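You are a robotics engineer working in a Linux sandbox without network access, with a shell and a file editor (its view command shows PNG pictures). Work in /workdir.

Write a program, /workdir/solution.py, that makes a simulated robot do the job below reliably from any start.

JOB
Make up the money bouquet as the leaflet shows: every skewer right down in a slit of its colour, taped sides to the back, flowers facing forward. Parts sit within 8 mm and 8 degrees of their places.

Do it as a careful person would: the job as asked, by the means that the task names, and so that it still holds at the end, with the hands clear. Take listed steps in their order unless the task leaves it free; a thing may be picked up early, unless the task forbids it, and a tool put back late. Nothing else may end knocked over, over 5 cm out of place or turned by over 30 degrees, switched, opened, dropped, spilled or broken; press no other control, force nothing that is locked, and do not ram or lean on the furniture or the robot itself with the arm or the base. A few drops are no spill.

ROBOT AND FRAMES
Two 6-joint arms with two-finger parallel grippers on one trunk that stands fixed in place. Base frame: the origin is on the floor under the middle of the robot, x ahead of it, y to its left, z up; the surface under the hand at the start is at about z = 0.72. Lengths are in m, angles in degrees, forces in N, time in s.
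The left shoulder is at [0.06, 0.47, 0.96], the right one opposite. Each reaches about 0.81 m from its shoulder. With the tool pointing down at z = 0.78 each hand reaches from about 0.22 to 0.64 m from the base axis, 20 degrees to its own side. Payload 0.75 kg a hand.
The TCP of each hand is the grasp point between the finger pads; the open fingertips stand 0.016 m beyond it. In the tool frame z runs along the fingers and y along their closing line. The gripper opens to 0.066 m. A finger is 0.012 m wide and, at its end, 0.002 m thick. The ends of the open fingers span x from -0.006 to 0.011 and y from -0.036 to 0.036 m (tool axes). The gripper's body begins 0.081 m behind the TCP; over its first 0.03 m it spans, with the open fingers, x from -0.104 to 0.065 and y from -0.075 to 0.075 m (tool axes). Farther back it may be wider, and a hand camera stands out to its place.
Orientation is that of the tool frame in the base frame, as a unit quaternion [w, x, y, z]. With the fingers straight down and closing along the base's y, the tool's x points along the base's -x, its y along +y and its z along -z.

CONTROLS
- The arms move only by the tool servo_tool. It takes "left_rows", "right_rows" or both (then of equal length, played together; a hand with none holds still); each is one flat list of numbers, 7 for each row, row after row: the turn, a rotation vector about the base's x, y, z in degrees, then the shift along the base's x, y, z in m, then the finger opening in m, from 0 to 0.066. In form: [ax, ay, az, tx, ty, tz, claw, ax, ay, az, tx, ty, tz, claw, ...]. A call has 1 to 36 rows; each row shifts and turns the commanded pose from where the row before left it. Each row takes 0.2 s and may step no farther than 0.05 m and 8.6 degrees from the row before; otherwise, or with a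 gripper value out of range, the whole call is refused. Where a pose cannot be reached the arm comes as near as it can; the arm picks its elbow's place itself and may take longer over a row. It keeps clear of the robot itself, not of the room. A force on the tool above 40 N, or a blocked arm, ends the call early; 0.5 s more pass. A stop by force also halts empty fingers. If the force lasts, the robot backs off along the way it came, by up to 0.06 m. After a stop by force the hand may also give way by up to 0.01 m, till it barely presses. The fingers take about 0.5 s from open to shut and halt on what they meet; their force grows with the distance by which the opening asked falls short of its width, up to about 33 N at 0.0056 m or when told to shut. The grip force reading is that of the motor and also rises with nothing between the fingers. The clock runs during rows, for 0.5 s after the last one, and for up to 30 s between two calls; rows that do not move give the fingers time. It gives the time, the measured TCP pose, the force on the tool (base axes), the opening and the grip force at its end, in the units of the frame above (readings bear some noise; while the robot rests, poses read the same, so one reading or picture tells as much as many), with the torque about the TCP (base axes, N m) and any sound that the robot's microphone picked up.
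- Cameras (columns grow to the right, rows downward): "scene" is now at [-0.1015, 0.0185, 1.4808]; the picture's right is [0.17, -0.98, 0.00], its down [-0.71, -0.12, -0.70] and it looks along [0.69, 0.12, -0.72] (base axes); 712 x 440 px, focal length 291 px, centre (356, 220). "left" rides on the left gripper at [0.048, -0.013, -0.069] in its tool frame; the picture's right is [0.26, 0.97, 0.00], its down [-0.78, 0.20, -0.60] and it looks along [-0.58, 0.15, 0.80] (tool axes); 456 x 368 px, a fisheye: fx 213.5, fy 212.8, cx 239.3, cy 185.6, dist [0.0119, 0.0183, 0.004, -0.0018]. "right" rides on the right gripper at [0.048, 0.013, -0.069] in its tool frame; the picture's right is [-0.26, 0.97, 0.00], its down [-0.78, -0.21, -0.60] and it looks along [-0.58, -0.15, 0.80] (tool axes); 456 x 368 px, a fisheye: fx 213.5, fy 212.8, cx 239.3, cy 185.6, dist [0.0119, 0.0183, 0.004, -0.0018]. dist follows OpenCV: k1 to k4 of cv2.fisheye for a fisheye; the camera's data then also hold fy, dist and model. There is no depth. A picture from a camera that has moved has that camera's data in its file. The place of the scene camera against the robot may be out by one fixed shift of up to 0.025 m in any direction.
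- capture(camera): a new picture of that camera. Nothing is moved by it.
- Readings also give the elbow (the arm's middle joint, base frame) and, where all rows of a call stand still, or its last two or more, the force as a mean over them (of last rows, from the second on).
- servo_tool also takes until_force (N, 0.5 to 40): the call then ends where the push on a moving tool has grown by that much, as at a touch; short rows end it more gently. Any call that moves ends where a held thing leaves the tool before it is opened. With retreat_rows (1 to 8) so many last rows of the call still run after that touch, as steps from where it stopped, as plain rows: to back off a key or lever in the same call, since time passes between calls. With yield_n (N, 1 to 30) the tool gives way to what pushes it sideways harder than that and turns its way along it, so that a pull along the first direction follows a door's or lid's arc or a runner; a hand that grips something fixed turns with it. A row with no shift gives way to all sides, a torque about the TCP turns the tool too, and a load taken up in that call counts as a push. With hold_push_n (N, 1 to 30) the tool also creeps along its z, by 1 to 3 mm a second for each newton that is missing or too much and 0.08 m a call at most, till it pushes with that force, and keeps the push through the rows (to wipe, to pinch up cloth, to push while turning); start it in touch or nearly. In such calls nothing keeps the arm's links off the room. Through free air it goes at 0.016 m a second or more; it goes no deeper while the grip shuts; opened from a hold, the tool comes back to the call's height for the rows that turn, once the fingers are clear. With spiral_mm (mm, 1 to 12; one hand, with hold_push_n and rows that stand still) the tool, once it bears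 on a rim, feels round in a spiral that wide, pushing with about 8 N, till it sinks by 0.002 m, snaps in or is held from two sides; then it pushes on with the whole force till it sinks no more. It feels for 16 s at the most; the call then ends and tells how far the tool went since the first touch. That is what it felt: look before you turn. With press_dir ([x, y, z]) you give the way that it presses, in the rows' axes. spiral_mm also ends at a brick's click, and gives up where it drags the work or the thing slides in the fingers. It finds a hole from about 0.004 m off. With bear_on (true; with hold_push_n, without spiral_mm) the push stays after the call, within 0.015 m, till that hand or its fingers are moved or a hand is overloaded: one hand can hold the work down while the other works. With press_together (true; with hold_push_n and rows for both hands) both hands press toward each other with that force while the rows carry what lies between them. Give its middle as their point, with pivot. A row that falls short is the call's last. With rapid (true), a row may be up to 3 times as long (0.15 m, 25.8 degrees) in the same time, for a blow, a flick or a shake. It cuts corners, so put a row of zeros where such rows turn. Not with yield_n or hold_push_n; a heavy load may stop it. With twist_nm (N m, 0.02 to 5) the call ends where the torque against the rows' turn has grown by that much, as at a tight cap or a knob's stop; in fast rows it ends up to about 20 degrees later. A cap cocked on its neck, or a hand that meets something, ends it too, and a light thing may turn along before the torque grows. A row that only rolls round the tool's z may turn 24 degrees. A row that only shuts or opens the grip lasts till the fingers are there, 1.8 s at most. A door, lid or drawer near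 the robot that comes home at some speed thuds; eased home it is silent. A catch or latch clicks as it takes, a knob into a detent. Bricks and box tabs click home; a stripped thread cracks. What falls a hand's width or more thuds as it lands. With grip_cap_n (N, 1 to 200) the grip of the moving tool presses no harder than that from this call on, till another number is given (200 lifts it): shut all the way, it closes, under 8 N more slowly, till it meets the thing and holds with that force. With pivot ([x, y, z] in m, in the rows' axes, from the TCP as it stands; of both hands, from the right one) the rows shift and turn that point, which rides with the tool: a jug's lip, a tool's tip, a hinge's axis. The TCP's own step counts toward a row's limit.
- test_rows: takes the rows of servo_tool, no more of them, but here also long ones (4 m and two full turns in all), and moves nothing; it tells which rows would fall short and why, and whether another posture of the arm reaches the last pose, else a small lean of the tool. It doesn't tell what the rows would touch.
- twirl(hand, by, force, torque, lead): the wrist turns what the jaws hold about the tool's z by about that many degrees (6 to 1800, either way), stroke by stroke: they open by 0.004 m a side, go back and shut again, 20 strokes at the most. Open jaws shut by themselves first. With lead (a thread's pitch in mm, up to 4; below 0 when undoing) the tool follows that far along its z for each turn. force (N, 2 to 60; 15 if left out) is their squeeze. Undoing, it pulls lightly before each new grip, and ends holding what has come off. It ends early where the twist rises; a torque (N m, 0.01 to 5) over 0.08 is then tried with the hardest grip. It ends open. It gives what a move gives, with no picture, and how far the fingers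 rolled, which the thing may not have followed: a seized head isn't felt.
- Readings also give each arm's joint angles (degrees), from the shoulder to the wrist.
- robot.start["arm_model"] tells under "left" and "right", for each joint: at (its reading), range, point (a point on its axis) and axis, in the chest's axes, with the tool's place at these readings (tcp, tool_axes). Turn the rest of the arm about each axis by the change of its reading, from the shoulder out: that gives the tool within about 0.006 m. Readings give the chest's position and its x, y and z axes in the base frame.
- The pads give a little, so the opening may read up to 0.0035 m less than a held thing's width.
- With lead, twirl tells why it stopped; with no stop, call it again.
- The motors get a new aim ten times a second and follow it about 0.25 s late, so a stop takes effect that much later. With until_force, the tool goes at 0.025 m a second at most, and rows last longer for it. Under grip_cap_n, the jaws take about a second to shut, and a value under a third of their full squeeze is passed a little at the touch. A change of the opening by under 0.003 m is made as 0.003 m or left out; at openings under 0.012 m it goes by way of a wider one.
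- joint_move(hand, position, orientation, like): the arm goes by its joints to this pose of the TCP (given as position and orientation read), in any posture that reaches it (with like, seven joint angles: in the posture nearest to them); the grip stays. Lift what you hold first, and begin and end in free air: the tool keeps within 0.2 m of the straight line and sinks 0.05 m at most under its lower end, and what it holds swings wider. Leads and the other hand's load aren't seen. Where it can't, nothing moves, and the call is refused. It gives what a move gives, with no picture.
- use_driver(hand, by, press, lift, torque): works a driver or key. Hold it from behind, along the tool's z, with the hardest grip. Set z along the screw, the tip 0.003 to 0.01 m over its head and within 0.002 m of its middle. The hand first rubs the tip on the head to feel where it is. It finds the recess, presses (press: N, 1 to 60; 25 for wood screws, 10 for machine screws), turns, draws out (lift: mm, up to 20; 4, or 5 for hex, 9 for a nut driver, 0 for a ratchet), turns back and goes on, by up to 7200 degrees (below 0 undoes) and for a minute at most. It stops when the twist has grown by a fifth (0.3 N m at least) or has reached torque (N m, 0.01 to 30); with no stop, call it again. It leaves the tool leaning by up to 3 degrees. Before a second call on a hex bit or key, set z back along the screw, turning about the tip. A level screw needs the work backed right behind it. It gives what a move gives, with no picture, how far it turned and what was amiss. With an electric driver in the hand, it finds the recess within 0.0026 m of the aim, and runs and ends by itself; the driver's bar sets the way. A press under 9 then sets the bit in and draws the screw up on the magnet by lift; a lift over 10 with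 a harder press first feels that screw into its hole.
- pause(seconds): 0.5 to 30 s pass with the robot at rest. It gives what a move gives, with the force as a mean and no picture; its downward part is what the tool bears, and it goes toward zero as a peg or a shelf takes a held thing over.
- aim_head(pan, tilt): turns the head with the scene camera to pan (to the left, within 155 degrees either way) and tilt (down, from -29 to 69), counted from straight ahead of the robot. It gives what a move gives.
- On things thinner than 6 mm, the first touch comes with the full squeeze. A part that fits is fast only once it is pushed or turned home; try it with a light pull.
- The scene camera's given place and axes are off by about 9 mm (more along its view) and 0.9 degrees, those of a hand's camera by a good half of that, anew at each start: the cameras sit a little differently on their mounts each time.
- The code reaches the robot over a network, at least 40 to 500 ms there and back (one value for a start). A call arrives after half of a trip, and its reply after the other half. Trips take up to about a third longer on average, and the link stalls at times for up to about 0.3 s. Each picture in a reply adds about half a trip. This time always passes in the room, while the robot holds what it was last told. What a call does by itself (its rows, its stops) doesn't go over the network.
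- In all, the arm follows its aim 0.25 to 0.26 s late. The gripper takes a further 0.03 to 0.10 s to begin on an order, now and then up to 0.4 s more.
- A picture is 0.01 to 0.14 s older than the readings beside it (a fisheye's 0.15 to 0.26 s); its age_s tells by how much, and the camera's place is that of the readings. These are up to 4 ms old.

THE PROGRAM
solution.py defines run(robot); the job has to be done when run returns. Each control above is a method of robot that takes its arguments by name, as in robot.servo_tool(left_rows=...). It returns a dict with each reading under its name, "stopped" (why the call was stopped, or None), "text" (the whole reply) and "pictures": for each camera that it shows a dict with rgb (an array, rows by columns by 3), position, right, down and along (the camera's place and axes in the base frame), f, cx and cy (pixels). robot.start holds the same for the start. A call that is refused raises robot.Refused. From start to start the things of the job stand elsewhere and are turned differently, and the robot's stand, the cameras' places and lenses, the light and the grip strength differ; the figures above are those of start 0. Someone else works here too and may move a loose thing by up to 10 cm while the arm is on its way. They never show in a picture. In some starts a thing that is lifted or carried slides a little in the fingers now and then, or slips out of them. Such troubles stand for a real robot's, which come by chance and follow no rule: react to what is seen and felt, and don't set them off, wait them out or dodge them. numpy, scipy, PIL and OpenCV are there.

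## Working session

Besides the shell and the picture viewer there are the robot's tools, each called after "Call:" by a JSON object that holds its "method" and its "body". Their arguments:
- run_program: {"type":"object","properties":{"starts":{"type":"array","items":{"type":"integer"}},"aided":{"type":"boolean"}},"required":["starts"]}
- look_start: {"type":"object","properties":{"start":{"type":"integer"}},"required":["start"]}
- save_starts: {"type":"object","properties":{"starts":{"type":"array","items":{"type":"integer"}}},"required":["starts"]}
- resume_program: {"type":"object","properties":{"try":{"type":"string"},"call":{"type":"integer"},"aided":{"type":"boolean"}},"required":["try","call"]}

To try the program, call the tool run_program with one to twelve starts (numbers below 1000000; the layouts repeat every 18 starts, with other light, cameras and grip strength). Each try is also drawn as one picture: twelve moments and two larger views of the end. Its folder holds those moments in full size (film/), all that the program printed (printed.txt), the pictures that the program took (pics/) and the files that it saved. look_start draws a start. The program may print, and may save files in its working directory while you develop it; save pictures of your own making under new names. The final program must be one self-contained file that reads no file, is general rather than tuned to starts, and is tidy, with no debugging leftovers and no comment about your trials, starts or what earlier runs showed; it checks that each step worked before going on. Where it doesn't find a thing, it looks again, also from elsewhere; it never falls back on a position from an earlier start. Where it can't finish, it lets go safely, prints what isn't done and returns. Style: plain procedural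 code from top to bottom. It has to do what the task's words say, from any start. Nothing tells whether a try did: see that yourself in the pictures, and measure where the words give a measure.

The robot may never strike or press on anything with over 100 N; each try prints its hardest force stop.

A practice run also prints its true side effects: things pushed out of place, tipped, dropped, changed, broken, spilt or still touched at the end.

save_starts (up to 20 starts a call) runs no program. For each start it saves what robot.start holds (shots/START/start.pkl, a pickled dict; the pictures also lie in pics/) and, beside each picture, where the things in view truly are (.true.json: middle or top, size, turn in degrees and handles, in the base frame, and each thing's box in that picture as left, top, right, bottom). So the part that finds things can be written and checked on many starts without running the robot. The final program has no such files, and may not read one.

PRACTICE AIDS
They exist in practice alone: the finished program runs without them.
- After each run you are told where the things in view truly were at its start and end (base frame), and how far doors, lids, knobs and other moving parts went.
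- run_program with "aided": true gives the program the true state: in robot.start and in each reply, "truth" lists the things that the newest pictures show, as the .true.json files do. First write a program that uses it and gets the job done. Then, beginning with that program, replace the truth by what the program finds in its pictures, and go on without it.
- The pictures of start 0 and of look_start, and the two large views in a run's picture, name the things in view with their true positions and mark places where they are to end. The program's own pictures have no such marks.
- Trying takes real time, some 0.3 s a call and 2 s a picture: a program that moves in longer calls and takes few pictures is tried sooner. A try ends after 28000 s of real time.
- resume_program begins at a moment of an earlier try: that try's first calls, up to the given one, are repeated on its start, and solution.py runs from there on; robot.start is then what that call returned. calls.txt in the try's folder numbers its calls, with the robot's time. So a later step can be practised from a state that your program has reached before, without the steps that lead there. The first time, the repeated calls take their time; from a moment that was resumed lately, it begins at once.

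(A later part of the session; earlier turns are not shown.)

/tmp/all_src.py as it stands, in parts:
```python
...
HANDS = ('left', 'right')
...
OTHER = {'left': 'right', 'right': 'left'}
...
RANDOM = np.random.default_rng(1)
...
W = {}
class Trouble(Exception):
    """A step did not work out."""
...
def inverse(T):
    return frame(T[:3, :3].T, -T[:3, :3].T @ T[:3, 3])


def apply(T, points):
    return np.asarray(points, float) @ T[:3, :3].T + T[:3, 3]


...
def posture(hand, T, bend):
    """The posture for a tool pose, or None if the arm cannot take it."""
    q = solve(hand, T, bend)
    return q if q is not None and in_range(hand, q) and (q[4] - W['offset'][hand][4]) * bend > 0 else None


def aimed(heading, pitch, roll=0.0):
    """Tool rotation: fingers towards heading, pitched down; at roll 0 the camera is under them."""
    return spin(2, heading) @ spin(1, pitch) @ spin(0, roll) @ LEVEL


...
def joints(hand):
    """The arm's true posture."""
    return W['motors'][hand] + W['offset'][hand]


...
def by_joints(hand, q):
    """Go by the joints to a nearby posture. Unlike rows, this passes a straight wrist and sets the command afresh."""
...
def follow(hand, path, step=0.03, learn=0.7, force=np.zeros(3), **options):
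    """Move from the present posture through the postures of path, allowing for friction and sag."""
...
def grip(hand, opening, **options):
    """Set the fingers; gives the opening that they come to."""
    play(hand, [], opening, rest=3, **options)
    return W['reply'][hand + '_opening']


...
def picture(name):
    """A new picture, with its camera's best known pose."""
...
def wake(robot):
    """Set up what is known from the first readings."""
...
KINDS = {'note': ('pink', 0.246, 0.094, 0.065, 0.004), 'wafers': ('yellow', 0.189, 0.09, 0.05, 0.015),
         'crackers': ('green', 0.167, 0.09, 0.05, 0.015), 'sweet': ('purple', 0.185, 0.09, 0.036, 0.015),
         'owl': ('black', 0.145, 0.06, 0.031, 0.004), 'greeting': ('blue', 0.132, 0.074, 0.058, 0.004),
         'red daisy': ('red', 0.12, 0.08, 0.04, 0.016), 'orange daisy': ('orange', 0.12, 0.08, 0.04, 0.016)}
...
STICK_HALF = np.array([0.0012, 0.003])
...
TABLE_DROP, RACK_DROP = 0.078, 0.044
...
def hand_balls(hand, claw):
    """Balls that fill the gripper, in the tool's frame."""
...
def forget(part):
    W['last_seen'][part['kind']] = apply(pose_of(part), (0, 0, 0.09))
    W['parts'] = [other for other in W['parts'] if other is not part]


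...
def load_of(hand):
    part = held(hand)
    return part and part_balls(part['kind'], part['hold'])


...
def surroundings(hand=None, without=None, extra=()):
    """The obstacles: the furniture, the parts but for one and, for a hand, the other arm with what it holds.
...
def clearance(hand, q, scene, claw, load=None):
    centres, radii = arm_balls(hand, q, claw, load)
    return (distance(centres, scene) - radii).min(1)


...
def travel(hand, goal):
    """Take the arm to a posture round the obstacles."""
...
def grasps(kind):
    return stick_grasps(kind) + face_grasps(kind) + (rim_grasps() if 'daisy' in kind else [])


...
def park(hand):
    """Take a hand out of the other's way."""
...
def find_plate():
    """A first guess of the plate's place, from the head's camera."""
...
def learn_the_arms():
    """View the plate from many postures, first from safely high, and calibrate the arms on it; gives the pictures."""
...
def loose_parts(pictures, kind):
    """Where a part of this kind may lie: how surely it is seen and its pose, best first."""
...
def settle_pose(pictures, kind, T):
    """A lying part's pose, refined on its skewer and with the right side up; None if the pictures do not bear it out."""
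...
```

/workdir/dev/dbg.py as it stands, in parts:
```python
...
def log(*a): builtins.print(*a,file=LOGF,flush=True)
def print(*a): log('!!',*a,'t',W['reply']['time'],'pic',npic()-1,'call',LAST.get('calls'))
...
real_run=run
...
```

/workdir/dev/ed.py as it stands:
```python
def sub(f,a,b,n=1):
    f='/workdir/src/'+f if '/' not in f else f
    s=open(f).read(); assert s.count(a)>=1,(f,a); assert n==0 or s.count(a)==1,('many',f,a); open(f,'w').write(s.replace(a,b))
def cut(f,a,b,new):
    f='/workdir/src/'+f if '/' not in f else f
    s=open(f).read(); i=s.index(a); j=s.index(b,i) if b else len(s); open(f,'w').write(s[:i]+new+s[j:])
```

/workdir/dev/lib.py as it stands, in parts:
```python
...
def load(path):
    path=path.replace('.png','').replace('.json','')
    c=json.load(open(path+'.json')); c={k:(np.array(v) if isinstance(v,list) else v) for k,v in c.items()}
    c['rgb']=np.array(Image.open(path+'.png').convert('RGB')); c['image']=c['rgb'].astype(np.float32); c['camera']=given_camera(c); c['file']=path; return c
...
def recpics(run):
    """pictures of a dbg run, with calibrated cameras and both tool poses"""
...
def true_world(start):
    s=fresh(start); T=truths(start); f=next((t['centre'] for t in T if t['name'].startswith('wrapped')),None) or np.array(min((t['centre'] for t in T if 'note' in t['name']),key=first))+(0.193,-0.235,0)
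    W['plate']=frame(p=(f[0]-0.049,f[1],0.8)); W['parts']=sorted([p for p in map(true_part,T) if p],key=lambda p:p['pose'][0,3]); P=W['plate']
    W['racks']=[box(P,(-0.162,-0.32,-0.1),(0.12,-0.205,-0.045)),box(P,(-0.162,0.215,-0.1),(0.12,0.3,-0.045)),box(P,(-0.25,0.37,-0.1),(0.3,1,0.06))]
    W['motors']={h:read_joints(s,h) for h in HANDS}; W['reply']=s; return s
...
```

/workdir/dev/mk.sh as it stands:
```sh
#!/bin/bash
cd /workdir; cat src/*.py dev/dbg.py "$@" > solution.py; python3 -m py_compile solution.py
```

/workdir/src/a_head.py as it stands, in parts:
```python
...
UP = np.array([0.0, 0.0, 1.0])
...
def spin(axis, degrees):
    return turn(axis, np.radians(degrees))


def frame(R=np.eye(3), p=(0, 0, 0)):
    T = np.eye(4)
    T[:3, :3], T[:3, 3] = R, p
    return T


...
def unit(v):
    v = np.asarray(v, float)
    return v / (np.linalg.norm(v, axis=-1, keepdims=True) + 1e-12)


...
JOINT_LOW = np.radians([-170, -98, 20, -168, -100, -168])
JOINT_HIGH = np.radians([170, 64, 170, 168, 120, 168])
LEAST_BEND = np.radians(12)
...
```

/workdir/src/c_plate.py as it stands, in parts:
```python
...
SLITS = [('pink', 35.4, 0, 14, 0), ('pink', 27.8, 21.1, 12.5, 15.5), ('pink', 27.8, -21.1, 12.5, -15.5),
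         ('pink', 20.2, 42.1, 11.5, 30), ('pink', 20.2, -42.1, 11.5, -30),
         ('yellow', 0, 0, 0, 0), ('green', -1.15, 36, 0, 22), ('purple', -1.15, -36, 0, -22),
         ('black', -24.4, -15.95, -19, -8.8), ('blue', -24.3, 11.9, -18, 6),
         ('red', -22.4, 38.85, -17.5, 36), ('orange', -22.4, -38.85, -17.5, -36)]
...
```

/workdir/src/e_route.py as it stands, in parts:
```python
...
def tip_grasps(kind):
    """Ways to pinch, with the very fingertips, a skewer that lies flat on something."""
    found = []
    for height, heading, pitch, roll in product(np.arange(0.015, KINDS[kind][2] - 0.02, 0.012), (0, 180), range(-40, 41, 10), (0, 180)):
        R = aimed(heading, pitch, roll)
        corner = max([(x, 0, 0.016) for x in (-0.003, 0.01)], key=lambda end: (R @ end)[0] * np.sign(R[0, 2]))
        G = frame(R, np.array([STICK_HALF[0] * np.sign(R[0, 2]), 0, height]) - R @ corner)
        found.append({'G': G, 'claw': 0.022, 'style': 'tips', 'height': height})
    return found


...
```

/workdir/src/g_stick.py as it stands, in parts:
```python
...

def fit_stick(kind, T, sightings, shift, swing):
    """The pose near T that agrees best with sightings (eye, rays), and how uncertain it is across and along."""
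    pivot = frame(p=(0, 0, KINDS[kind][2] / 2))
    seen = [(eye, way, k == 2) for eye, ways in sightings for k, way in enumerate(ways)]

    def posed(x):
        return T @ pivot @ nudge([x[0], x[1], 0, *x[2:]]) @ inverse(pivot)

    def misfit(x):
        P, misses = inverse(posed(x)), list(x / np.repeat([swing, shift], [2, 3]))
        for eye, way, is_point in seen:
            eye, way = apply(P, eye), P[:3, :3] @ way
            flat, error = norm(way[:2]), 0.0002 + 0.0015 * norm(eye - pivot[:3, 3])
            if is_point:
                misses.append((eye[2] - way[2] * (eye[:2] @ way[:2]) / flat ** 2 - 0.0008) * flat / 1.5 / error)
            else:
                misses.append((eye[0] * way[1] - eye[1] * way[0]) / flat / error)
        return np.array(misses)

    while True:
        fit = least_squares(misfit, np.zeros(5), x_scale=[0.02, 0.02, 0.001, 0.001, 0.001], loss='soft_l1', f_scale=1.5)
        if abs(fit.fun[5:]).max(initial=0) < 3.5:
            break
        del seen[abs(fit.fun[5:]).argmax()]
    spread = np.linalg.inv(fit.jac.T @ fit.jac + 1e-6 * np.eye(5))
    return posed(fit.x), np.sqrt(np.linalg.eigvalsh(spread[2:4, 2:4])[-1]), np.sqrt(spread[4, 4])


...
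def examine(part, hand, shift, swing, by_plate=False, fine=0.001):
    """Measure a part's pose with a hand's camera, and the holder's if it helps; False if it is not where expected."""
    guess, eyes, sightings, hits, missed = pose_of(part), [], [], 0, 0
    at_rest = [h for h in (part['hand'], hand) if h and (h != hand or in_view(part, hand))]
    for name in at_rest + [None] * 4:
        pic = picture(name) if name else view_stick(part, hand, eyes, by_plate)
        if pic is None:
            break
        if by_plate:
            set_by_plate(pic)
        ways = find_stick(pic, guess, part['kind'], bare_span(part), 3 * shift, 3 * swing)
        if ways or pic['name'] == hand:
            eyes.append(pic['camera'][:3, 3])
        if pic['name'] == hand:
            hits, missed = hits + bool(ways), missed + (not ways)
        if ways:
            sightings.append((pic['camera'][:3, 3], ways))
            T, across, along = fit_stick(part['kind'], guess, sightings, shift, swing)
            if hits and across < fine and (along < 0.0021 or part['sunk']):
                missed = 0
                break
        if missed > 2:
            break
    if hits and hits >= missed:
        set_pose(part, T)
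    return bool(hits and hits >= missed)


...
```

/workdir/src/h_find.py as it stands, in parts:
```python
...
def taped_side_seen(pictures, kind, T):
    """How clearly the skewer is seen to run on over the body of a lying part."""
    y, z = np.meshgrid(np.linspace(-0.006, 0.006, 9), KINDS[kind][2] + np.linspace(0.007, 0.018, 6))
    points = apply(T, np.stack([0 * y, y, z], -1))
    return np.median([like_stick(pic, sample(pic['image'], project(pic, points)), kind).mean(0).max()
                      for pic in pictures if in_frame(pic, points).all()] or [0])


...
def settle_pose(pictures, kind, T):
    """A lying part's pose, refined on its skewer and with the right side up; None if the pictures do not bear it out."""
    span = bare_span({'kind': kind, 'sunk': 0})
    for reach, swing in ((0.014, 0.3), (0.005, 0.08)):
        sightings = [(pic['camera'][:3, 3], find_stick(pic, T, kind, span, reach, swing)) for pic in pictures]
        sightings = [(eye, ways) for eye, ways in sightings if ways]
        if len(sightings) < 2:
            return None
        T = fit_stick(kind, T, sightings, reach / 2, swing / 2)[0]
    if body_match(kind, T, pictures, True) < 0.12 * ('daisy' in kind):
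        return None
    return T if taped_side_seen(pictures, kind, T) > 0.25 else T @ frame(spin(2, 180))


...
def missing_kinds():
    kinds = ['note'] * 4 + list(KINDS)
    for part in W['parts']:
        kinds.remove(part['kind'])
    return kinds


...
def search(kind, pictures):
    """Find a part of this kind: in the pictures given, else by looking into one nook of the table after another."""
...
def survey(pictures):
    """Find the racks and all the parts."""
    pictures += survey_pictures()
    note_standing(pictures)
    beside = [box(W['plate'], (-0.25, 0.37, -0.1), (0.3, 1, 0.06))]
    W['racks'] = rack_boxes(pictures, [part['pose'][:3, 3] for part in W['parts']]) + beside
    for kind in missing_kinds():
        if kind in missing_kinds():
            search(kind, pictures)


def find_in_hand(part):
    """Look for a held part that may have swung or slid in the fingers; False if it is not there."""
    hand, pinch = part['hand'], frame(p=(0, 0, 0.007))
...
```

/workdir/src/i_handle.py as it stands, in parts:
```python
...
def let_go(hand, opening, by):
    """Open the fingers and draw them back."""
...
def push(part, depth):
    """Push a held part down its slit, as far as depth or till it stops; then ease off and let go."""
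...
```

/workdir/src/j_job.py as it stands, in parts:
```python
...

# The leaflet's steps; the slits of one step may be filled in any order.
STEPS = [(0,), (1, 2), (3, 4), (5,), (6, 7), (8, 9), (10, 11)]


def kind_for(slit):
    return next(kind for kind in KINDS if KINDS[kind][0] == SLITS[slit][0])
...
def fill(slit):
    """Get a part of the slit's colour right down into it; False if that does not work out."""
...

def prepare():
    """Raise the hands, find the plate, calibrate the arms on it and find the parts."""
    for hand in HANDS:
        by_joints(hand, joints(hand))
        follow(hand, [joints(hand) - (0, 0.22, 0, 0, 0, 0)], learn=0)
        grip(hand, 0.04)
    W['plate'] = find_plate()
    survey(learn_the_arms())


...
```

```bash
cd /workdir; python3 -c "
import pickle
s=pickle.load(open('shots/0/start.pkl','rb'))
print(s['arm_model']['right']['range'])
"; cat > dev/w4.py <<'EOF'
exec(open('/workdir/dev/lib.py').read())
for s in range(18):
    true_world(s); P=W['plate'][:3,3]
    print(s,(P*1000).round()[:2],*['%s tip %s head %s %s;'%(p['kind'][:3],((p['pose'][:3,3]-P)*1000).round(),((apply(p['pose'],(0,0,0.1))-P)*1000).round(),'') for p in W['parts'] if 'daisy' in p['kind']])
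EOF
OPENBLAS_NUM_THREADS=1 python3 dev/w4.py
```

```text
[[-175.0, 175.0], [-104.0, 70.0], [0.0, 0.0], [2.0, 178.0], [-175.0, 175.0], [-105.0, 126.0], [-175.0, 175.0]]
0 [486.  20.] red tip [-223. -231.  -66.] head [-184. -139.  -66.] ; ora tip [-107. -168.  -66.] head [-172.  -93.  -66.] ;
1 [536. -80.] ora tip [-130.  -27.  -66.] head [-218.   20.  -66.] ; red tip [-100.  -37.  -66.] head [-119. -135.  -66.] ;
2 [436.  20.] red tip [-233. -187.  -66.] head [-144. -142.  -66.] ; ora tip [-74. -35. -66.] head [-167.    2.  -66.] ;
3 [ 487. -130.] red tip [-173.  -93.  -66.] head [-120. -178.  -66.] ; ora tip [-133.  -14.  -66.] head [-161.   82.  -66.] ;
4 [436. -30.] red tip [-166. -337.  -32.] head [ -81. -285.  -32.] ; ora tip [-127.  -37.  -66.] head [-134.   63.  -66.] ;
5 [486.  20.] red tip [-241.  -84.  -66.] head [-213. -180.  -66.] ; ora tip [-113. -161.  -66.] head [-172.  -80.  -66.] ;
6 [486. -80.] ora tip [-187.  108.  -66.] head [-125.   29.  -66.] ;
7 [536. -30.] red tip [-91. -19. -66.] head [-94.  81. -66.] ; ora tip [ 188. -131.  -66.] head [ 140. -218.  -66.] ;
8 [436.  70.] ora tip [-188. -144.  -66.] head [ -93. -111.  -66.] ; red tip [ -92. -157.  -75.] head [-168.  -93.  -64.] ;
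9 [436.  70.] ora tip [-156.   -7.  -66.] head [-136.   91.  -66.] ; red tip [ -53. -373.  -32.] head [ -46. -273.  -32.] ;
10 [486. -80.] red tip [-166. -112.  -66.] head [-216. -199.  -66.] ; ora tip [-107.   47.  -66.] head [-109.  147.  -66.] ;
11 [536. -80.] ora tip [-180.  -51.  -66.] head [-123.   31.  -66.] ; red tip [-167. -223.  -66.] head [-186. -125.  -66.] ;
12 [436.  20.] red tip [-90. -39. -66.] head [-178.    8.  -66.] ; ora tip [-79. -95. -66.] head [-178.  -80.  -66.] ;
13 [436.  20.] red tip [-142. -172.  -66.] head [-144.  -72.  -66.] ; ora tip [-122. -347.  -70.] head [ -42. -308.  -25.] ;
14 [ 436. -130.] ora tip [-223.  -19.  -66.] head [-141.  -76.  -66.] ; red tip [ -70. -183.  -66.] head [-158. -136.  -66.] ;
15 [436. -80.] red tip [-171. -175.  -66.] head [-143.  -79.  -66.] ; ora tip [-70. 156. -66.] head [-165.  123.  -66.] ;
16 [486.  20.] ora tip [-247. -174.  -66.] head [-147. -177.  -66.] ; red tip [ 133. -408.  -66.] head [ 166. -313.  -66.] ;
17 [ 436. -130.] ora tip [-194. -151.  -66.] head [ -96. -131.  -66.] ; red tip [-193. -289.  -32.] head [-110. -233.  -32.] ;
```

View /workdir/runs/030_start7/pics/000_scene.png

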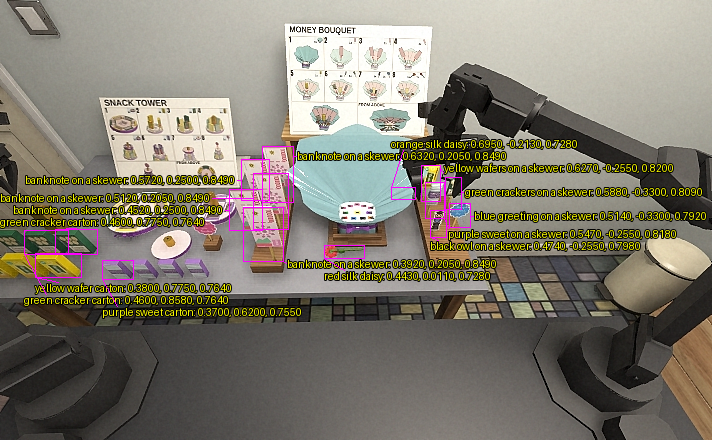

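```bash
cd /workdir; cat > /tmp/e1.py <<'EOF'
exec(open('/workdir/dev/ed.py').read())
sub('a_head.py','np.radians([170, 64, 170, 168, 120, 168])','np.radians([170, 68, 170, 168, 120, 168])')
sub('g_stick.py','''def fit_stick(kind, T, sightings, shift, swing):
    """The pose near T that agrees best with sightings (eye, rays), and how uncertain it is across and along."""
    pivot = frame(p=(0, 0, KINDS[kind][2] / 2))
    seen = [(eye, way, k == 2) for eye, ways in sightings for k, way in enumerate(ways)]
''','''def laid_flat(kind, T):
    """The pose nearest to T in which a part lies flat on the table."""
    x, z, half = UP * np.sign(T[2, 0]), unit(T[:3, 2] * (1, 1, 0)), KINDS[kind][2] / 2
    height = W['plate'][2, 3] - TABLE_DROP + (KINDS[kind][4] - STICK_HALF[0] if x[2] > 0 else STICK_HALF[0])
    return frame(np.c_[x, np.cross(z, x), z], np.r_[apply(T, UP * half)[:2], height] - half * z)


def lies_flat(kind, T):
    return abs(T[2, 2]) < 0.03 and abs(T[2, 3] - laid_flat(kind, T)[2, 3]) < 0.004


def fit_stick(kind, T, sightings, shift, swing):
    """The pose near T that agrees best with sightings (eye, rays), its uncertainty across and along, the rays that fit."""
    pivot, doubt = frame(p=(0, 0, KINDS[kind][2] / 2)), np.repeat([swing, shift], [2, 3])
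    seen = [(eye, way, k == 2) for eye, ways in sightings for k, way in enumerate(ways)]
    if lies_flat(kind, T):
        doubt[1:3] = 0.01, 0.0015
''')
sub('g_stick.py',"list(x / np.repeat([swing, shift], [2, 3]))","list(x / doubt)")
sub('g_stick.py',"np.sqrt(spread[4, 4])\n","np.sqrt(spread[4, 4]), len(seen)\n")
sub('g_stick.py',"T, across, along = fit_stick","T, across, along, _ = fit_stick")
sub('h_find.py','''        T = fit_stick(kind, T, sightings, reach / 2, swing / 2)[0]
''','''        T, _, _, agreeing = fit_stick(kind, T, sightings, reach / 2, swing / 2)
''')
sub('h_find.py','''    return T if taped_side_seen(pictures, kind, T) > 0.25 else T @ frame(spin(2, 180))
''','''    T = T if taped_side_seen(pictures, kind, T) > 0.25 else T @ frame(spin(2, 180))
    flat, _, _, count = fit_stick(kind, laid_flat(kind, T), sightings, 0.01, 0.1)
    return flat if count >= agreeing and lies_flat(kind, flat) and abs(flat[2, 3] - T[2, 3]) < 0.02 else T
''')
sub('e_route.py',"product(np.arange(0.015, KINDS[kind][2] - 0.02, 0.012), (0, 180), range(-40, 41, 10), (0, 180))","product(np.arange(0.015, KINDS[kind][2] - 0.02, 0.008), (0, 180), range(-50, 51, 10), (0, 180))")
EOF
python3 /tmp/e1.py; cat dev/ed.py; grep -n "settle\|loose" runs/026_start*/log.txt | cut -c1-220
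```

```text
def sub(f,a,b,n=1):
    f='/workdir/src/'+f if '/' not in f else f
    s=open(f).read(); assert s.count(a)>=1,(f,a); assert n==0 or s.count(a)==1,('many',f,a); open(f,'w').write(s.replace(a,b))
def cut(f,a,b,new):
    f='/workdir/src/'+f if '/' not in f else f
    s=open(f).read(); i=s.index(a); j=s.index(b,i) if b else len(s); open(f,'w').write(s[:i]+new+s[j:])
runs/026_start0/log.txt:13:  loose red daisy 28 0.30 [-177.2 -142.6  -64. ] 0.27 [-168.8 -102.6  -40. ] pic 28
runs/026_start0/log.txt:14:  loose red daisy 3 0.29 [-177.1 -134.6  -64. ] pic 31
runs/026_start0/log.txt:15:  settle ('down', 'tape 0.94 body 0.42', 'true-est [ 2.  -1.   1.3] tilt 90/89 yaw 157')
runs/026_start0/log.txt:17:  loose orange daisy 28 0.29 [-160.7  -86.7  -64. ] 0.23 [-160.6  -70.7  -28. ] pic 31
runs/026_start0/log.txt:19:  loose orange daisy 3 0.26 [-184.8  -94.5  -64. ] pic 34
runs/026_start0/log.txt:20:  settle ('down', 'tape 0.94 body 0.36', 'true-est [ 1.  -1.4  3. ] tilt 90/90 yaw -139')
runs/026_start0/log.txt:100:  loose wafers 0 pic 81
runs/026_start0/log.txt:101:  loose wafers 2 pic 83
runs/026_start0/log.txt:115:  loose wafers 0 pic 107
runs/026_start0/log.txt:116:  loose wafers 2 pic 109
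runs/026_start0/log.txt:132:  loose wafers 0 pic 134
runs/026_start0/log.txt:133:  loose wafers 2 pic 136
runs/026_start1/log.txt:16:  loose red daisy 26 0.30 [-127.6 -144.3  -76. ] 0.23 [ -95.7 -112.3  -52. ] pic 26
runs/026_start1/log.txt:17:  loose red daisy 3 0.23 [-127.7 -128.3  -64. ] pic 29
runs/026_start1/log.txt:18:  settle ('down', 'tape 0.57 body 0.35', 'true-est [ 1.3 10.8  2.9] tilt 90/91 yaw -11')
runs/026_start1/log.txt:20:  loose orange daisy 26 0.27 [-208.1   23.4  -64. ] 0.15 [-216.1   39.4  -28. ] pic 29
runs/026_start1/log.txt:21:  loose orange daisy 3 0.28 [-216.1   23.4  -64. ] pic 32
runs/026_start1/log.txt:22:  settle ('down', 'tape 0.63 body 0.28', 'true-est [11.6 -2.   2. ] tilt 90/92 yaw -118')
runs/026_start1/log.txt:266:  loose note 0 pic 212
runs/026_start1/log.txt:267:  loose note 2 0.11 [-172.4  -72.9   -4. ] 0.09 [-180.3 -124.    49.9] pic 214
runs/026_start1/log.txt:268:  loose note 3 0.12 [ -67.6 -174.2   23. ] 0.10 [-100.4  -96.7   20. ] pic 217
runs/026_start1/log.txt:269:  settle False
runs/026_start1/log.txt:270:  settle False
runs/026_start1/log.txt:277:  loose note 0 pic 226
runs/026_start1/log.txt:278:  loose note 2 0.14 [-173.1   60.4   -6.4] 0.10 [-259.3  -70.7   -6.4] pic 228
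runs/026_start1/log.txt:279:  loose note 3 0.11 [-150.9  141.3   13.9] 0.10 [-192.1   98.2   -6.4] pic 231
runs/026_start1/log.txt:280:  settle ('UP', 'tape 0.02 body 0.06', 'true-est [ 77.2 163.4  -2.6] tilt 90/90 yaw -24')
runs/026_start1/log.txt:284:  loose note 0 pic 237
runs/026_start1/log.txt:285:  loose note 2 0.14 [-209.3 -201.   -37. ] 0.12 [-181.3 -152.9  -31. ] pic 239
runs/026_start1/log.txt:286:  loose note 3 0.13 [-197.8 -106.9   -9.9] 0.12 [-216.6 -152.    -4. ] pic 242
runs/026_start1/log.txt:287:  settle False
runs/026_start1/log.txt:288:  settle False
runs/026_start1/log.txt:289:  loose note 3 0.15 [-197.4  -45.   -42.4] 0.12 [ -76.7 -208.3   -6.4] pic 245
runs/026_start1/log.txt:290:  settle False
runs/026_start1/log.txt:291:  settle ('down', 'tape 0.88 body 0.08', 'true-est [217.9   6.2  99.5] tilt 20/57 yaw -93')
runs/026_start1/log.txt:295:  loose note 0 pic 248
runs/026_start1/log.txt:296:  loose note 2 0.16 [ -65.7 -210.1   -9.9] 0.15 [-138.1  -94.5  -16. ] pic 250
runs/026_start1/log.txt:297:  loose note 3 0.11 [ -69.3 -152.6   41. ] 0.11 [-101.7 -200.8   -6.4] pic 253
runs/026_start1/log.txt:298:  settle False
runs/026_start1/log.txt:299:  settle False
runs/026_start1/log.txt:300:  loose note 3 0.11 [-175.8    8.5    8. ] 0.11 [-172.6   64.4    8. ] pic 256
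runs/026_start1/log.txt:301:  settle False
runs/026_start1/log.txt:302:  settle False
runs/026_start1/log.txt:309:  loose note 0 pic 261
runs/026_start1/log.txt:310:  loose note 2 0.14 [-183.7 -116.1  -33.9] 0.10 [ -43.2 -172.1   14.1] pic 263
runs/026_start1/log.txt:311:  loose note 3 0.13 [-148.6  -66.5   23. ] 0.10 [-152.5 -100.4    5. ] pic 266
runs/026_start1/log.txt:312:  settle False
runs/026_start1/log.txt:313:  settle ('down', 'tape 0.58 body 0.10', 'true-est [198.8  55.7  64.2] tilt 20/87 yaw -93')
runs/026_start1/log.txt:317:  loose note 0 pic 269
runs/026_start1/log.txt:319:  loose note 2 0.12 [-143.2  -64.2   32. ] 0.11 [-213.9 -110.2   -9.9] pic 271
runs/026_start1/log.txt:320:  loose note 3 0.13 [-109.7 -170.4    5.6] 0.12 [-55.1 -78.2  29. ] pic 274
runs/026_start1/log.txt:321:  settle False
runs/026_start1/log.txt:322:  settle False
runs/026_start1/log.txt:323:  loose note 3 0.13 [-114.6 -195.4   -6.4] 0.11 [-272.8 -112.7   41. ] pic 277
runs/026_start1/log.txt:324:  settle False
runs/026_start1/log.txt:325:  settle False
runs/026_start1/log.txt:334:  loose note 0 pic 282
runs/026_start1/log.txt:335:  loose note 2 0.14 [-102.3 -165.7   -7. ] 0.13 [-118.4    5.8   14.1] pic 284
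runs/026_start1/log.txt:336:  loose note 3 0.13 [ -18.3 -212.1   11. ] 0.13 [ -73.3 -201.    23. ] pic 287
runs/026_start1/log.txt:337:  settle False
runs/026_start1/log.txt:338:  settle False
runs/026_start1/log.txt:339:  loose note 3 0.15 [-222.9   81.3  -45.9] 0.12 [-145.   111.4  -40. ] pic 290
runs/026_start1/log.txt:340:  settle False
runs/026_start1/log.txt:341:  settle ('UP', 'tape 0.21 body 0.00', 'true-est [133.5 100.5  -4.7] tilt 90/68 yaw -24')
runs/026_start1/log.txt:345:  loose note 0 pic 293
runs/026_start1/log.txt:346:  loose note 2 0.16 [-219.4  -30.5  -42.4] 0.16 [ -69.2 -190.7    2.1] pic 295
runs/026_start1/log.txt:347:  loose note 3 0.16 [-225.4  -30.3  -57.9] 0.11 [-203.   -53.1  -45.9] pic 298
runs/026_start1/log.txt:348:  settle False
runs/026_start1/log.txt:349:  settle False
runs/026_start1/log.txt:350:  loose note 3 0.19 [ -18.1 -189.7   -1. ] 0.15 [ -88.5 -166.4    2.1] pic 301
runs/026_start1/log.txt:351:  settle False
runs/026_start1/log.txt:352:  settle False
runs/026_start1/log.txt:356:  loose note 0 pic 306
runs/026_start1/log.txt:357:  loose note 2 0.16 [-208.9  -72.6   29. ] 0.13 [-244.1 -162.3    2.1] pic 308
runs/026_start1/log.txt:358:  loose note 3 0.13 [-147.7   65.6   -6.4] 0.08 [-167.1  -10.3   11. ] pic 311
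runs/026_start1/log.txt:359:  settle False
runs/026_start1/log.txt:360:  settle ('down', 'tape 0.27 body 0.10', 'true-est [ 44.9 149.9 -47.8] tilt 90/64 yaw -24')
runs/026_start1/log.txt:364:  loose note 0 pic 315
runs/026_start1/log.txt:365:  loose note 2 0.14 [ -29.  -123.5    2.1] 0.14 [ -62.9 -161.     2.1] pic 317
runs/026_start1/log.txt:366:  loose note 3 0.13 [ -68.4 -144.5   -1. ] 0.12 [-47.9 -88.1  41. ] pic 320
runs/026_start1/log.txt:367:  settle False
runs/026_start1/log.txt:368:  settle False
runs/026_start1/log.txt:369:  loose note 3 0.11 [ -57.1 -171.7    8. ] 0.10 [ -22.6 -141.7    8. ] pic 323
runs/026_start1/log.txt:370:  settle False
runs/026_start1/log.txt:371:  settle False
runs/026_start1/log.txt:378:  loose note 0 pic 325
runs/026_start1/log.txt:379:  loose note 2 0.13 [-156.6  -71.     8. ] 0.09 [-226.8  -69.3   -6.4] pic 327
runs/026_start1/log.txt:380:  loose note 3 0.13 [-121.9 -148.5   -1. ] 0.11 [-151.4 -145.1    8. ] pic 330
runs/026_start1/log.txt:381:  settle False
runs/026_start1/log.txt:382:  settle False
runs/026_start2/log.txt:13:  loose red daisy 28 0.28 [-146.  -158.2  -76. ] 0.26 [-145.4 -110.2  -52. ] pic 28
runs/026_start2/log.txt:14:  loose red daisy 3 0.25 [-145.9 -150.2  -64. ] pic 31
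runs/026_start2/log.txt:15:  settle ('down', 'tape 0.96 body 0.42', 'true-est [ 3.6 -2.8  3.2] tilt 90/91 yaw 117')
runs/026_start2/log.txt:17:  loose orange daisy 28 0.30 [-159.9   10.   -64. ] 0.15 [-135.8   17.7  -28. ] pic 31
runs/026_start2/log.txt:18:  loose orange daisy 3 0.28 [-168.1   -5.9  -64. ] pic 34
runs/026_start2/log.txt:19:  settle ('down', 'tape 0.95 body 0.39', 'true-est [ 2.4 -2.7 -0.1] tilt 90/90 yaw -112')
runs/026_start2/log.txt:253:  loose greeting 0 pic 212
runs/026_start2/log.txt:260:  loose greeting 1 pic 213
runs/026_start2/log.txt:261:  loose greeting 3 0.02 [178.7 -93.3   7.3] 0.02 [196.1 -44.2 -16. ] pic 215
runs/026_start2/log.txt:262:  loose greeting 5 0.03 [195.4 -40.2  -2. ] 0.02 [178.7 -93.3   7.3] pic 217
runs/026_start2/log.txt:263:  loose greeting 7 0.16 [ 234.6 -302.3  -64. ] 0.06 [174.6 -85.4   9.4] pic 219
runs/026_start3/log.txt:15:  loose red daisy 26 0.29 [-114.9 -174.1  -64. ] 0.21 [-131.4 -205.9  -40. ] pic 26
runs/026_start3/log.txt:16:  loose red daisy 3 0.25 [-114.8 -166.1  -64. ] pic 29
runs/026_start3/log.txt:17:  settle ('down', 'tape 0.90 body 0.42', 'true-est [ 1.9 -2.6  2.2] tilt 90/89 yaw 32')
runs/026_start3/log.txt:19:  loose orange daisy 26 0.29 [-150.7   82.5  -64. ] 0.26 [-166.8   74.8  -28. ] pic 29
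runs/026_start3/log.txt:20:  loose orange daisy 3 0.25 [-174.7   82.9  -64. ] pic 32
runs/026_start3/log.txt:21:  settle ('down', 'tape 0.85 body 0.44', 'true-est [ 1.3 -0.1  3.1] tilt 90/92 yaw -164')
runs/026_start6/log.txt:15:  loose red daisy 25 0.06 [ 122.3 -335.2  -52. ] 0.05 [ -1.8 272.   20. ] pic 27
runs/026_start6/log.txt:16:  loose red daisy 27 0.06 [ 122.3 -335.2  -52. ] 0.05 [ -1.8 272.   20. ] pic 29
runs/026_start6/log.txt:17:  loose red daisy 29 0.22 [ 154.3 -335.   -76. ] 0.11 [ 114.3 -335.2  -40. ] pic 31
runs/026_start6/log.txt:18:  loose red daisy 3 0.20 [ 130.2 -327.1  -64. ] 0.11 [ 146.2 -327.   -28. ] pic 34
runs/026_start6/log.txt:19:  settle ('down', 'tape 0.68 body 0.39', 'true-est [-3.6  7.8  5.9] tilt 90/103 yaw 1')
runs/026_start6/log.txt:21:  loose orange daisy 25 0.29 [-120.3   39.2  -76. ] 0.15 [-120.2   31.2  -16. ] pic 34
runs/026_start6/log.txt:22:  loose orange daisy 3 0.21 [-144.2   31.   -64. ] pic 37
runs/026_start6/log.txt:23:  settle ('down', 'tape 0.82 body 0.27', 'true-est [3.4 5.6 1.8] tilt 90/90 yaw 38')
runs/026_start7/log.txt:16:  loose red daisy 27 0.29 [-103.    89.1  -64. ] 0.24 [-111.3   65.2  -28. ] pic 27
runs/026_start7/log.txt:17:  loose red daisy 3 0.24 [-111.1   81.2  -64. ] pic 30
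runs/026_start7/log.txt:18:  settle ('down', 'tape 0.95 body 0.40', 'true-est [ 2.3 -0.7  1.9] tilt 90/90 yaw -178')
runs/026_start7/log.txt:20:  loose orange daisy 27 0.18 [ 117.3 -249.3   32. ] 0.04 [ 133.7 -209.5  -16. ] pic 30
runs/026_start7/log.txt:21:  loose orange daisy 3 0.07 [ 166.1 -177.8  -52. ] 0.06 [ 190.5 -138.1  -76. ] pic 33
runs/026_start7/log.txt:22:  settle False
runs/026_start7/log.txt:23:  loose orange daisy 29 0.18 [ 117.3 -249.3   32. ] 0.04 [ 133.7 -209.5  -16. ] pic 35
runs/026_start7/log.txt:24:  loose orange daisy 3 0.06 [ 182.5 -138.   -76. ] 0.05 [ 166.2 -169.8  -40. ] pic 38
runs/026_start7/log.txt:25:  settle False
runs/026_start7/log.txt:26:  loose orange daisy 31 0.12 [ 149.3 -249.6  -16. ] 0.12 [ 174.3 -153.9  -64. ] pic 40
runs/026_start7/log.txt:27:  loose orange daisy 3 0.16 [ 166.2 -169.8  -64. ] pic 43
runs/026_start7/log.txt:28:  settle False
runs/026_start7/log.txt:29:  settle False
runs/026_start7/log.txt:30:  loose orange daisy 3 0.10 [ 182.5 -138.   -76. ] 0.07 [ 166.  -185.8  -52. ] pic 46
runs/026_start7/log.txt:31:  settle ('UP', 'tape 0.22 body 0.32', 'true-est [3.7 1.  1.4] tilt 90/93 yaw -29')
runs/026_start7/log.txt:134:  loose note 0 pic 108
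runs/026_start7/log.txt:135:  loose note 2 0.16 [-154. -217.   -1.] 0.16 [-111.3 -220.4   -6.4] pic 110
runs/026_start7/log.txt:136:  loose note 3 0.12 [ -65.7 -246.6   20. ] 0.11 [-133.5 -281.8   32. ] pic 113
runs/026_start7/log.txt:137:  settle False
runs/026_start7/log.txt:138:  settle False
runs/026_start7/log.txt:139:  loose note 3 0.12 [ -25.1 -224.5    2.1] 0.11 [ -73.5 -214.6  -49. ] pic 116
runs/026_start7/log.txt:140:  settle False
runs/026_start7/log.txt:141:  settle False
runs/026_start7/log.txt:145:  loose note 0 pic 121
runs/026_start7/log.txt:146:  loose note 2 0.14 [-185.9 -199.5  -16. ] 0.13 [-140.2 -201.9  -28. ] pic 123
runs/026_start7/log.txt:147:  loose note 3 0.14 [ -90.8 -258.8    2.1] 0.12 [ -92.8 -291.1    2.1] pic 126
runs/026_start7/log.txt:148:  settle False
runs/026_start7/log.txt:149:  settle False
runs/026_start7/log.txt:150:  loose note 3 0.14 [-95.2 -72.8  20. ] 0.13 [-123.2 -211.4  -13. ] pic 129
runs/026_start7/log.txt:151:  settle False
runs/026_start7/log.txt:152:  settle ('UP', 'tape 0.06 body 0.14', 'true-est [128.3 -23.3  23.2] tilt 70/91 yaw -156')
runs/026_start7/log.txt:156:  loose note 0 pic 132
runs/026_start7/log.txt:157:  loose note 2 0.13 [-170.3  -67.6   20. ] 0.13 [-203.8  -27.1   41. ] pic 134
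runs/026_start7/log.txt:158:  loose note 3 0.11 [-68.1 -47.3  20. ] 0.11 [ 46.8 -55.7  11. ] pic 137
runs/026_start7/log.txt:159:  settle False
runs/026_start7/log.txt:160:  settle False
runs/026_start7/log.txt:161:  loose note 3 0.10 [-176.2  -48.6   41. ] 0.10 [-143.9 -128.5   -4. ] pic 140
runs/026_start7/log.txt:162:  settle False
runs/026_start7/log.txt:163:  settle False
runs/026_start7/log.txt:167:  loose note 0 pic 144
runs/026_start7/log.txt:169:  loose note 2 0.14 [-124.4 -132.3   32. ] 0.11 [-287.1 -170.5    5.6] pic 146
runs/026_start7/log.txt:170:  loose note 3 0.09 [-154.9  -43.2   58.4] 0.07 [-155.1 -116.2   49.9] pic 149
runs/026_start7/log.txt:171:  settle False
runs/026_start7/log.txt:172:  settle False
runs/026_start7/log.txt:173:  loose note 3 0.09 [-166. -152.   32.] 0.07 [-306.3  -19.9    2.1] pic 152
runs/026_start7/log.txt:174:  settle False
runs/026_start7/log.txt:175:  settle False
runs/026_start7/log.txt:179:  loose note 0 pic 154
runs/026_start7/log.txt:180:  loose note 2 0.17 [-115.6 -198.3   -6.4] 0.13 [-165.2 -155.5   11. ] pic 156
runs/026_start7/log.txt:181:  loose note 3 0.12 [ -76.7 -236.9    5.6] 0.10 [ -41.4 -191.5   -4. ] pic 159
runs/026_start7/log.txt:182:  settle False
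runs/026_start7/log.txt:183:  settle False
runs/026_start7/log.txt:184:  loose note 3 0.12 [-129.5 -169.2  -13. ] 0.11 [-145.9 -230.9  -28. ] pic 162
runs/026_start7/log.txt:185:  settle False
runs/026_start7/log.txt:186:  settle False
runs/026_start7/log.txt:190:  loose note 0 pic 167
runs/026_start7/log.txt:191:  loose note 2 0.12 [-108.6 -167.4   11. ] 0.12 [-148.1 -375.6  -30.4] pic 169
runs/026_start7/log.txt:192:  loose note 3 0.11 [-116.   -84.5    8. ] 0.10 [-164.  -197.5   20. ] pic 172
runs/026_start7/log.txt:193:  settle False
runs/026_start7/log.txt:194:  settle False
runs/026_start7/log.txt:195:  loose note 3 0.09 [-298.1 -327.9  -42.4] 0.08 [-102.2 -347.3   -1. ] pic 175
runs/026_start7/log.txt:196:  settle False
runs/026_start7/log.txt:197:  settle False
runs/026_start7/log.txt:201:  loose note 0 pic 180
runs/026_start7/log.txt:202:  loose note 2 0.11 [-117.3 -178.4   -9.9] 0.09 [-231.7  -74.5  -18.4] pic 182
runs/026_start7/log.txt:203:  loose note 3 0.17 [ -53.  -211.8    2.1] 0.14 [  11.6 -209.2    2.1] pic 185
runs/026_start7/log.txt:204:  settle False
runs/026_start7/log.txt:205:  settle False
runs/026_start7/log.txt:250:  loose crackers 0 pic 227
runs/026_start7/log.txt:251:  loose crackers 2 0.27 [-103.  -138.6  -52. ] 0.15 [-126.  -140.6    1.9] pic 229
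runs/026_start7/log.txt:252:  loose crackers 3 0.22 [ -97.2 -147.7  -57.8] 0.09 [-129.  -111.2  -10.1] pic 232
runs/026_start7/log.txt:253:  settle ('UP', 'tape 0.18 body 0.08', 'true-est [ 265.3 -103.1   -0.9] tilt 70/104 yaw -84')
runs/026_start7/log.txt:399:  loose orange daisy 0 pic 318
runs/026_start7/log.txt:400:  loose orange daisy 2 pic 320
runs/026_start7/log.txt:401:  loose orange daisy 4 0.05 [ 174.4 -145.9  -76. ] pic 322
runs/026_start7/log.txt:402:  loose orange daisy 6 0.07 [ 174.4 -145.9  -76. ] pic 324
runs/026_start7/log.txt:403:  loose orange daisy 8 0.21 [ 182.4 -146.   -76. ] 0.07 [ 158.  -185.7  -52. ] pic 326
```

```bash
cd /workdir; cat > dev/w5.py <<'EOF'
exec(open('/workdir/dev/lib.py').read())
import re
for run in sys.argv[1:]:
    P=recpics(run); L=open(glob.glob(f'/workdir/runs/{run}*')[0]+'/log.txt').read().split('\n'); W['parts']=[]
    for i,l in enumerate(L[:45]):
        if l.startswith('  settle (') :
            m=[x for x in L[:i] if x.startswith('  loose')][-1]; kind=' '.join(m.split()[1:3]); n=int(m.split()[-1])
            pics=P[n-2:n+1]; g=loose_parts(pics,kind)[0][1]
            _lf=lies_flat; lies_flat=lambda *a:False; A=settle_pose(pics,kind,g); lies_flat=_lf; B=settle_pose(pics,kind,g)
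            f=lambda T: T is not None and (apply(inverse(W['plate'])@T,[(0,0,0),(0,0,0.1)]).ravel()*1000).round()
            print(run,kind,f(A),f(B),B is not None and lies_flat(kind,B))
EOF
OPENBLAS_NUM_THREADS=1 python3 dev/w5.py 026_start0 026_start1 026_start2 026_start3 026_start6 026_start7
```

```text
026_start0 red daisy [-223. -232.  -65. -186. -140.  -62.] [-223. -232.  -64. -185. -139.  -64.] True
026_start0 orange daisy [-106. -168.  -65. -172.  -93.  -65.] [-106. -168.  -65. -173.  -93.  -65.] True
026_start1 red daisy [ -98.  -36.  -64. -119. -134.  -65.] [ -98.  -36.  -64. -120. -134.  -64.] True
026_start1 orange daisy [-137.  -27.  -61. -225.   20.  -65.] [-137.  -27.  -63. -225.   21.  -63.] True
026_start2 red daisy [-235. -186.  -64. -146. -141.  -68.] [-235. -186.  -65. -145. -142.  -65.] True
026_start2 orange daisy [ -76.  -34.  -63. -170.    2.  -62.] [ -76.  -34.  -62. -170.    2.  -62.] True
026_start3 red daisy [-173.  -93.  -65. -119. -178.  -64.] [-173.  -93.  -65. -119. -177.  -65.] True
026_start3 orange daisy [-136.  -16.  -63. -163.   80.  -66.] [-136.  -16.  -64. -163.   80.  -64.] True
026_start6 red daisy [ 142. -232.  -60.  144. -332.  -69.] [ 142. -232.  -60.  144. -332.  -69.] False
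026_start6 orange daisy [-188.  105.  -64. -131.   23.  -63.] [-188.  105.  -64. -130.   23.  -64.] True
026_start7 red daisy [-94. -19. -64. -97.  81. -64.] [-94. -19. -64. -97.  81. -64.] True
026_start7 orange daisy [ 129. -234.  -75.  177. -146.  -78.] [ 129. -234.  -76.  177. -146.  -76.] True
```

```bash
cd /workdir; cat > /tmp/e1.py <<'EOF'
exec(open('/workdir/dev/ed.py').read())
open('/workdir/src/i_handle.py','a').write('''

def put_down(part):
    """Let go of a held part as low over a free spot of the table as the arm can bring it."""
    hand, claw, options = part['hand'], part['grasp']['claw'], []
    if part['sunk']:
        push(part, part['sunk'])
        return
    scene, load = surroundings(hand, without=part), load_of(hand)
    balls = np.vstack([load, hand_balls(hand, claw)])
    for _ in range(1500):
        R = aimed(*RANDOM.uniform((-90, 30, -180), (90, 90, 180)))
        middle, lowest = R @ load[:, :3].mean(0), (balls[:, :3] @ R[2] - balls[:, 3]).min()
        spot = apply(W['plate'], (*RANDOM.uniform((-0.18, -0.15), (-0.11, 0.15)), 0.008 - TABLE_DROP))
        q = posture(hand, frame(R, spot - (*middle[:2], lowest)), RANDOM.choice((1, -1)))
        if q is not None and clearance(hand, q, scene, claw, load)[0] > 0.006:
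            options.append((middle[2] - lowest, q))
    if not options:
        raise Trouble('there is no room to put it down')
    park(OTHER[hand])
    travel(hand, min(options, key=first)[1])
    forget(part)
    let_go(hand, claw, 0.06)
''')
cut('j_job.py','def prepare','', '''def free_hands():
    """Put down what is still held and take both hands away; False if that does not work out."""
    try:
        for part in filter(None, map(held, HANDS)):
            put_down(part)
        for hand in HANDS:
            park(hand)
    except Trouble as trouble:
        print('hands: %s' % trouble)
    return not any(map(held, HANDS))


def prepare():
    """Raise the hands, find the plate, calibrate the arms on it and find the parts."""
    for hand in HANDS:
        by_joints(hand, joints(hand))
        follow(hand, [joints(hand) - (0, 0.22, 0, 0, 0, 0)], learn=0)
        grip(hand, 0.04)
    W['plate'] = find_plate()
    survey(learn_the_arms())


def run(robot):
    wake(robot)
    W['grasps'] = {kind: grasps(kind) for kind in KINDS}
    undone = list(range(len(SLITS)))
    try:
        prepare()
        for slit in list(undone):
            if fill(slit):
                undone.remove(slit)
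            elif not free_hands():
                break
    except (Trouble, robot.Refused) as trouble:
        print('stopped: %s' % trouble)
    if 'plate' in W:
        free_hands()
    print('not done: the slits in ' + ', '.join(SLITS[slit][0] for slit in undone) if undone else 'the bouquet is made up')
''')
sub('j_job.py','''# The leaflet's steps; the slits of one step may be filled in any order.
STEPS = [(0,), (1, 2), (3, 4), (5,), (6, 7), (8, 9), (10, 11)]


''','')
sub('h_find.py','''        if kind in missing_kinds():
            search(kind, pictures)
''','''        try:
            if kind in missing_kinds():
                search(kind, pictures)
        except Trouble as trouble:
            print(trouble)
''')
EOF
python3 /tmp/e1.py; sed -n 1,25p src/c_plate.py; cat > dev/y1.py <<'EOF'
LIMIT=4200
def experiment(robot):
    real_run(robot)
    picture('scene')
EOF
dev/mk.sh dev/y1.py
```

```text
# ---------------------------------------------------------------- the marked plate

# The plate's frame has its origin in the yellow slit, x to the back and y to the left.
# Each slit: colour, x and y in mm, lean to the back and lean to the left in degrees.
SLITS = [('pink', 35.4, 0, 14, 0), ('pink', 27.8, 21.1, 12.5, 15.5), ('pink', 27.8, -21.1, 12.5, -15.5),
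         ('pink', 20.2, 42.1, 11.5, 30), ('pink', 20.2, -42.1, 11.5, -30),
         ('yellow', 0, 0, 0, 0), ('green', -1.15, 36, 0, 22), ('purple', -1.15, -36, 0, -22),
         ('black', -24.4, -15.95, -19, -8.8), ('blue', -24.3, 11.9, -18, 6),
         ('red', -22.4, 38.85, -17.5, 36), ('orange', -22.4, -38.85, -17.5, -36)]
PAINT = {'pink': (224, 106, 160), 'green': (59, 134, 71), 'yellow': (222, 199, 48), 'purple': (139, 79, 185),
         'red': (212, 54, 52), 'blue': (77, 139, 215), 'black': (59, 56, 59), 'orange': (236, 147, 57),
         'white': (220, 220, 220), 'wrap': (140, 180, 195)}
MARK_HALF = np.array([0.0055, 0.0085])
PLATE_HEIGHT = 0.80


def mark_edges():
    """Points on the straight edges of the marks, with outward normals and the colour step across them."""
    points, normals, steps = [], [], []
    for colour, x, y, back, left in SLITS:
        side = np.sign(left) if abs(left) > 8 else 0
        spots = [(sx * MARK_HALF[0], v, sx, 0) for sx in (-1, 1) for v in np.linspace(-0.0055, 0.0055, 5)
                 if side * v < 1e-4 and not (sx < 0 and colour == 'blue' and v > 0.001)]
```

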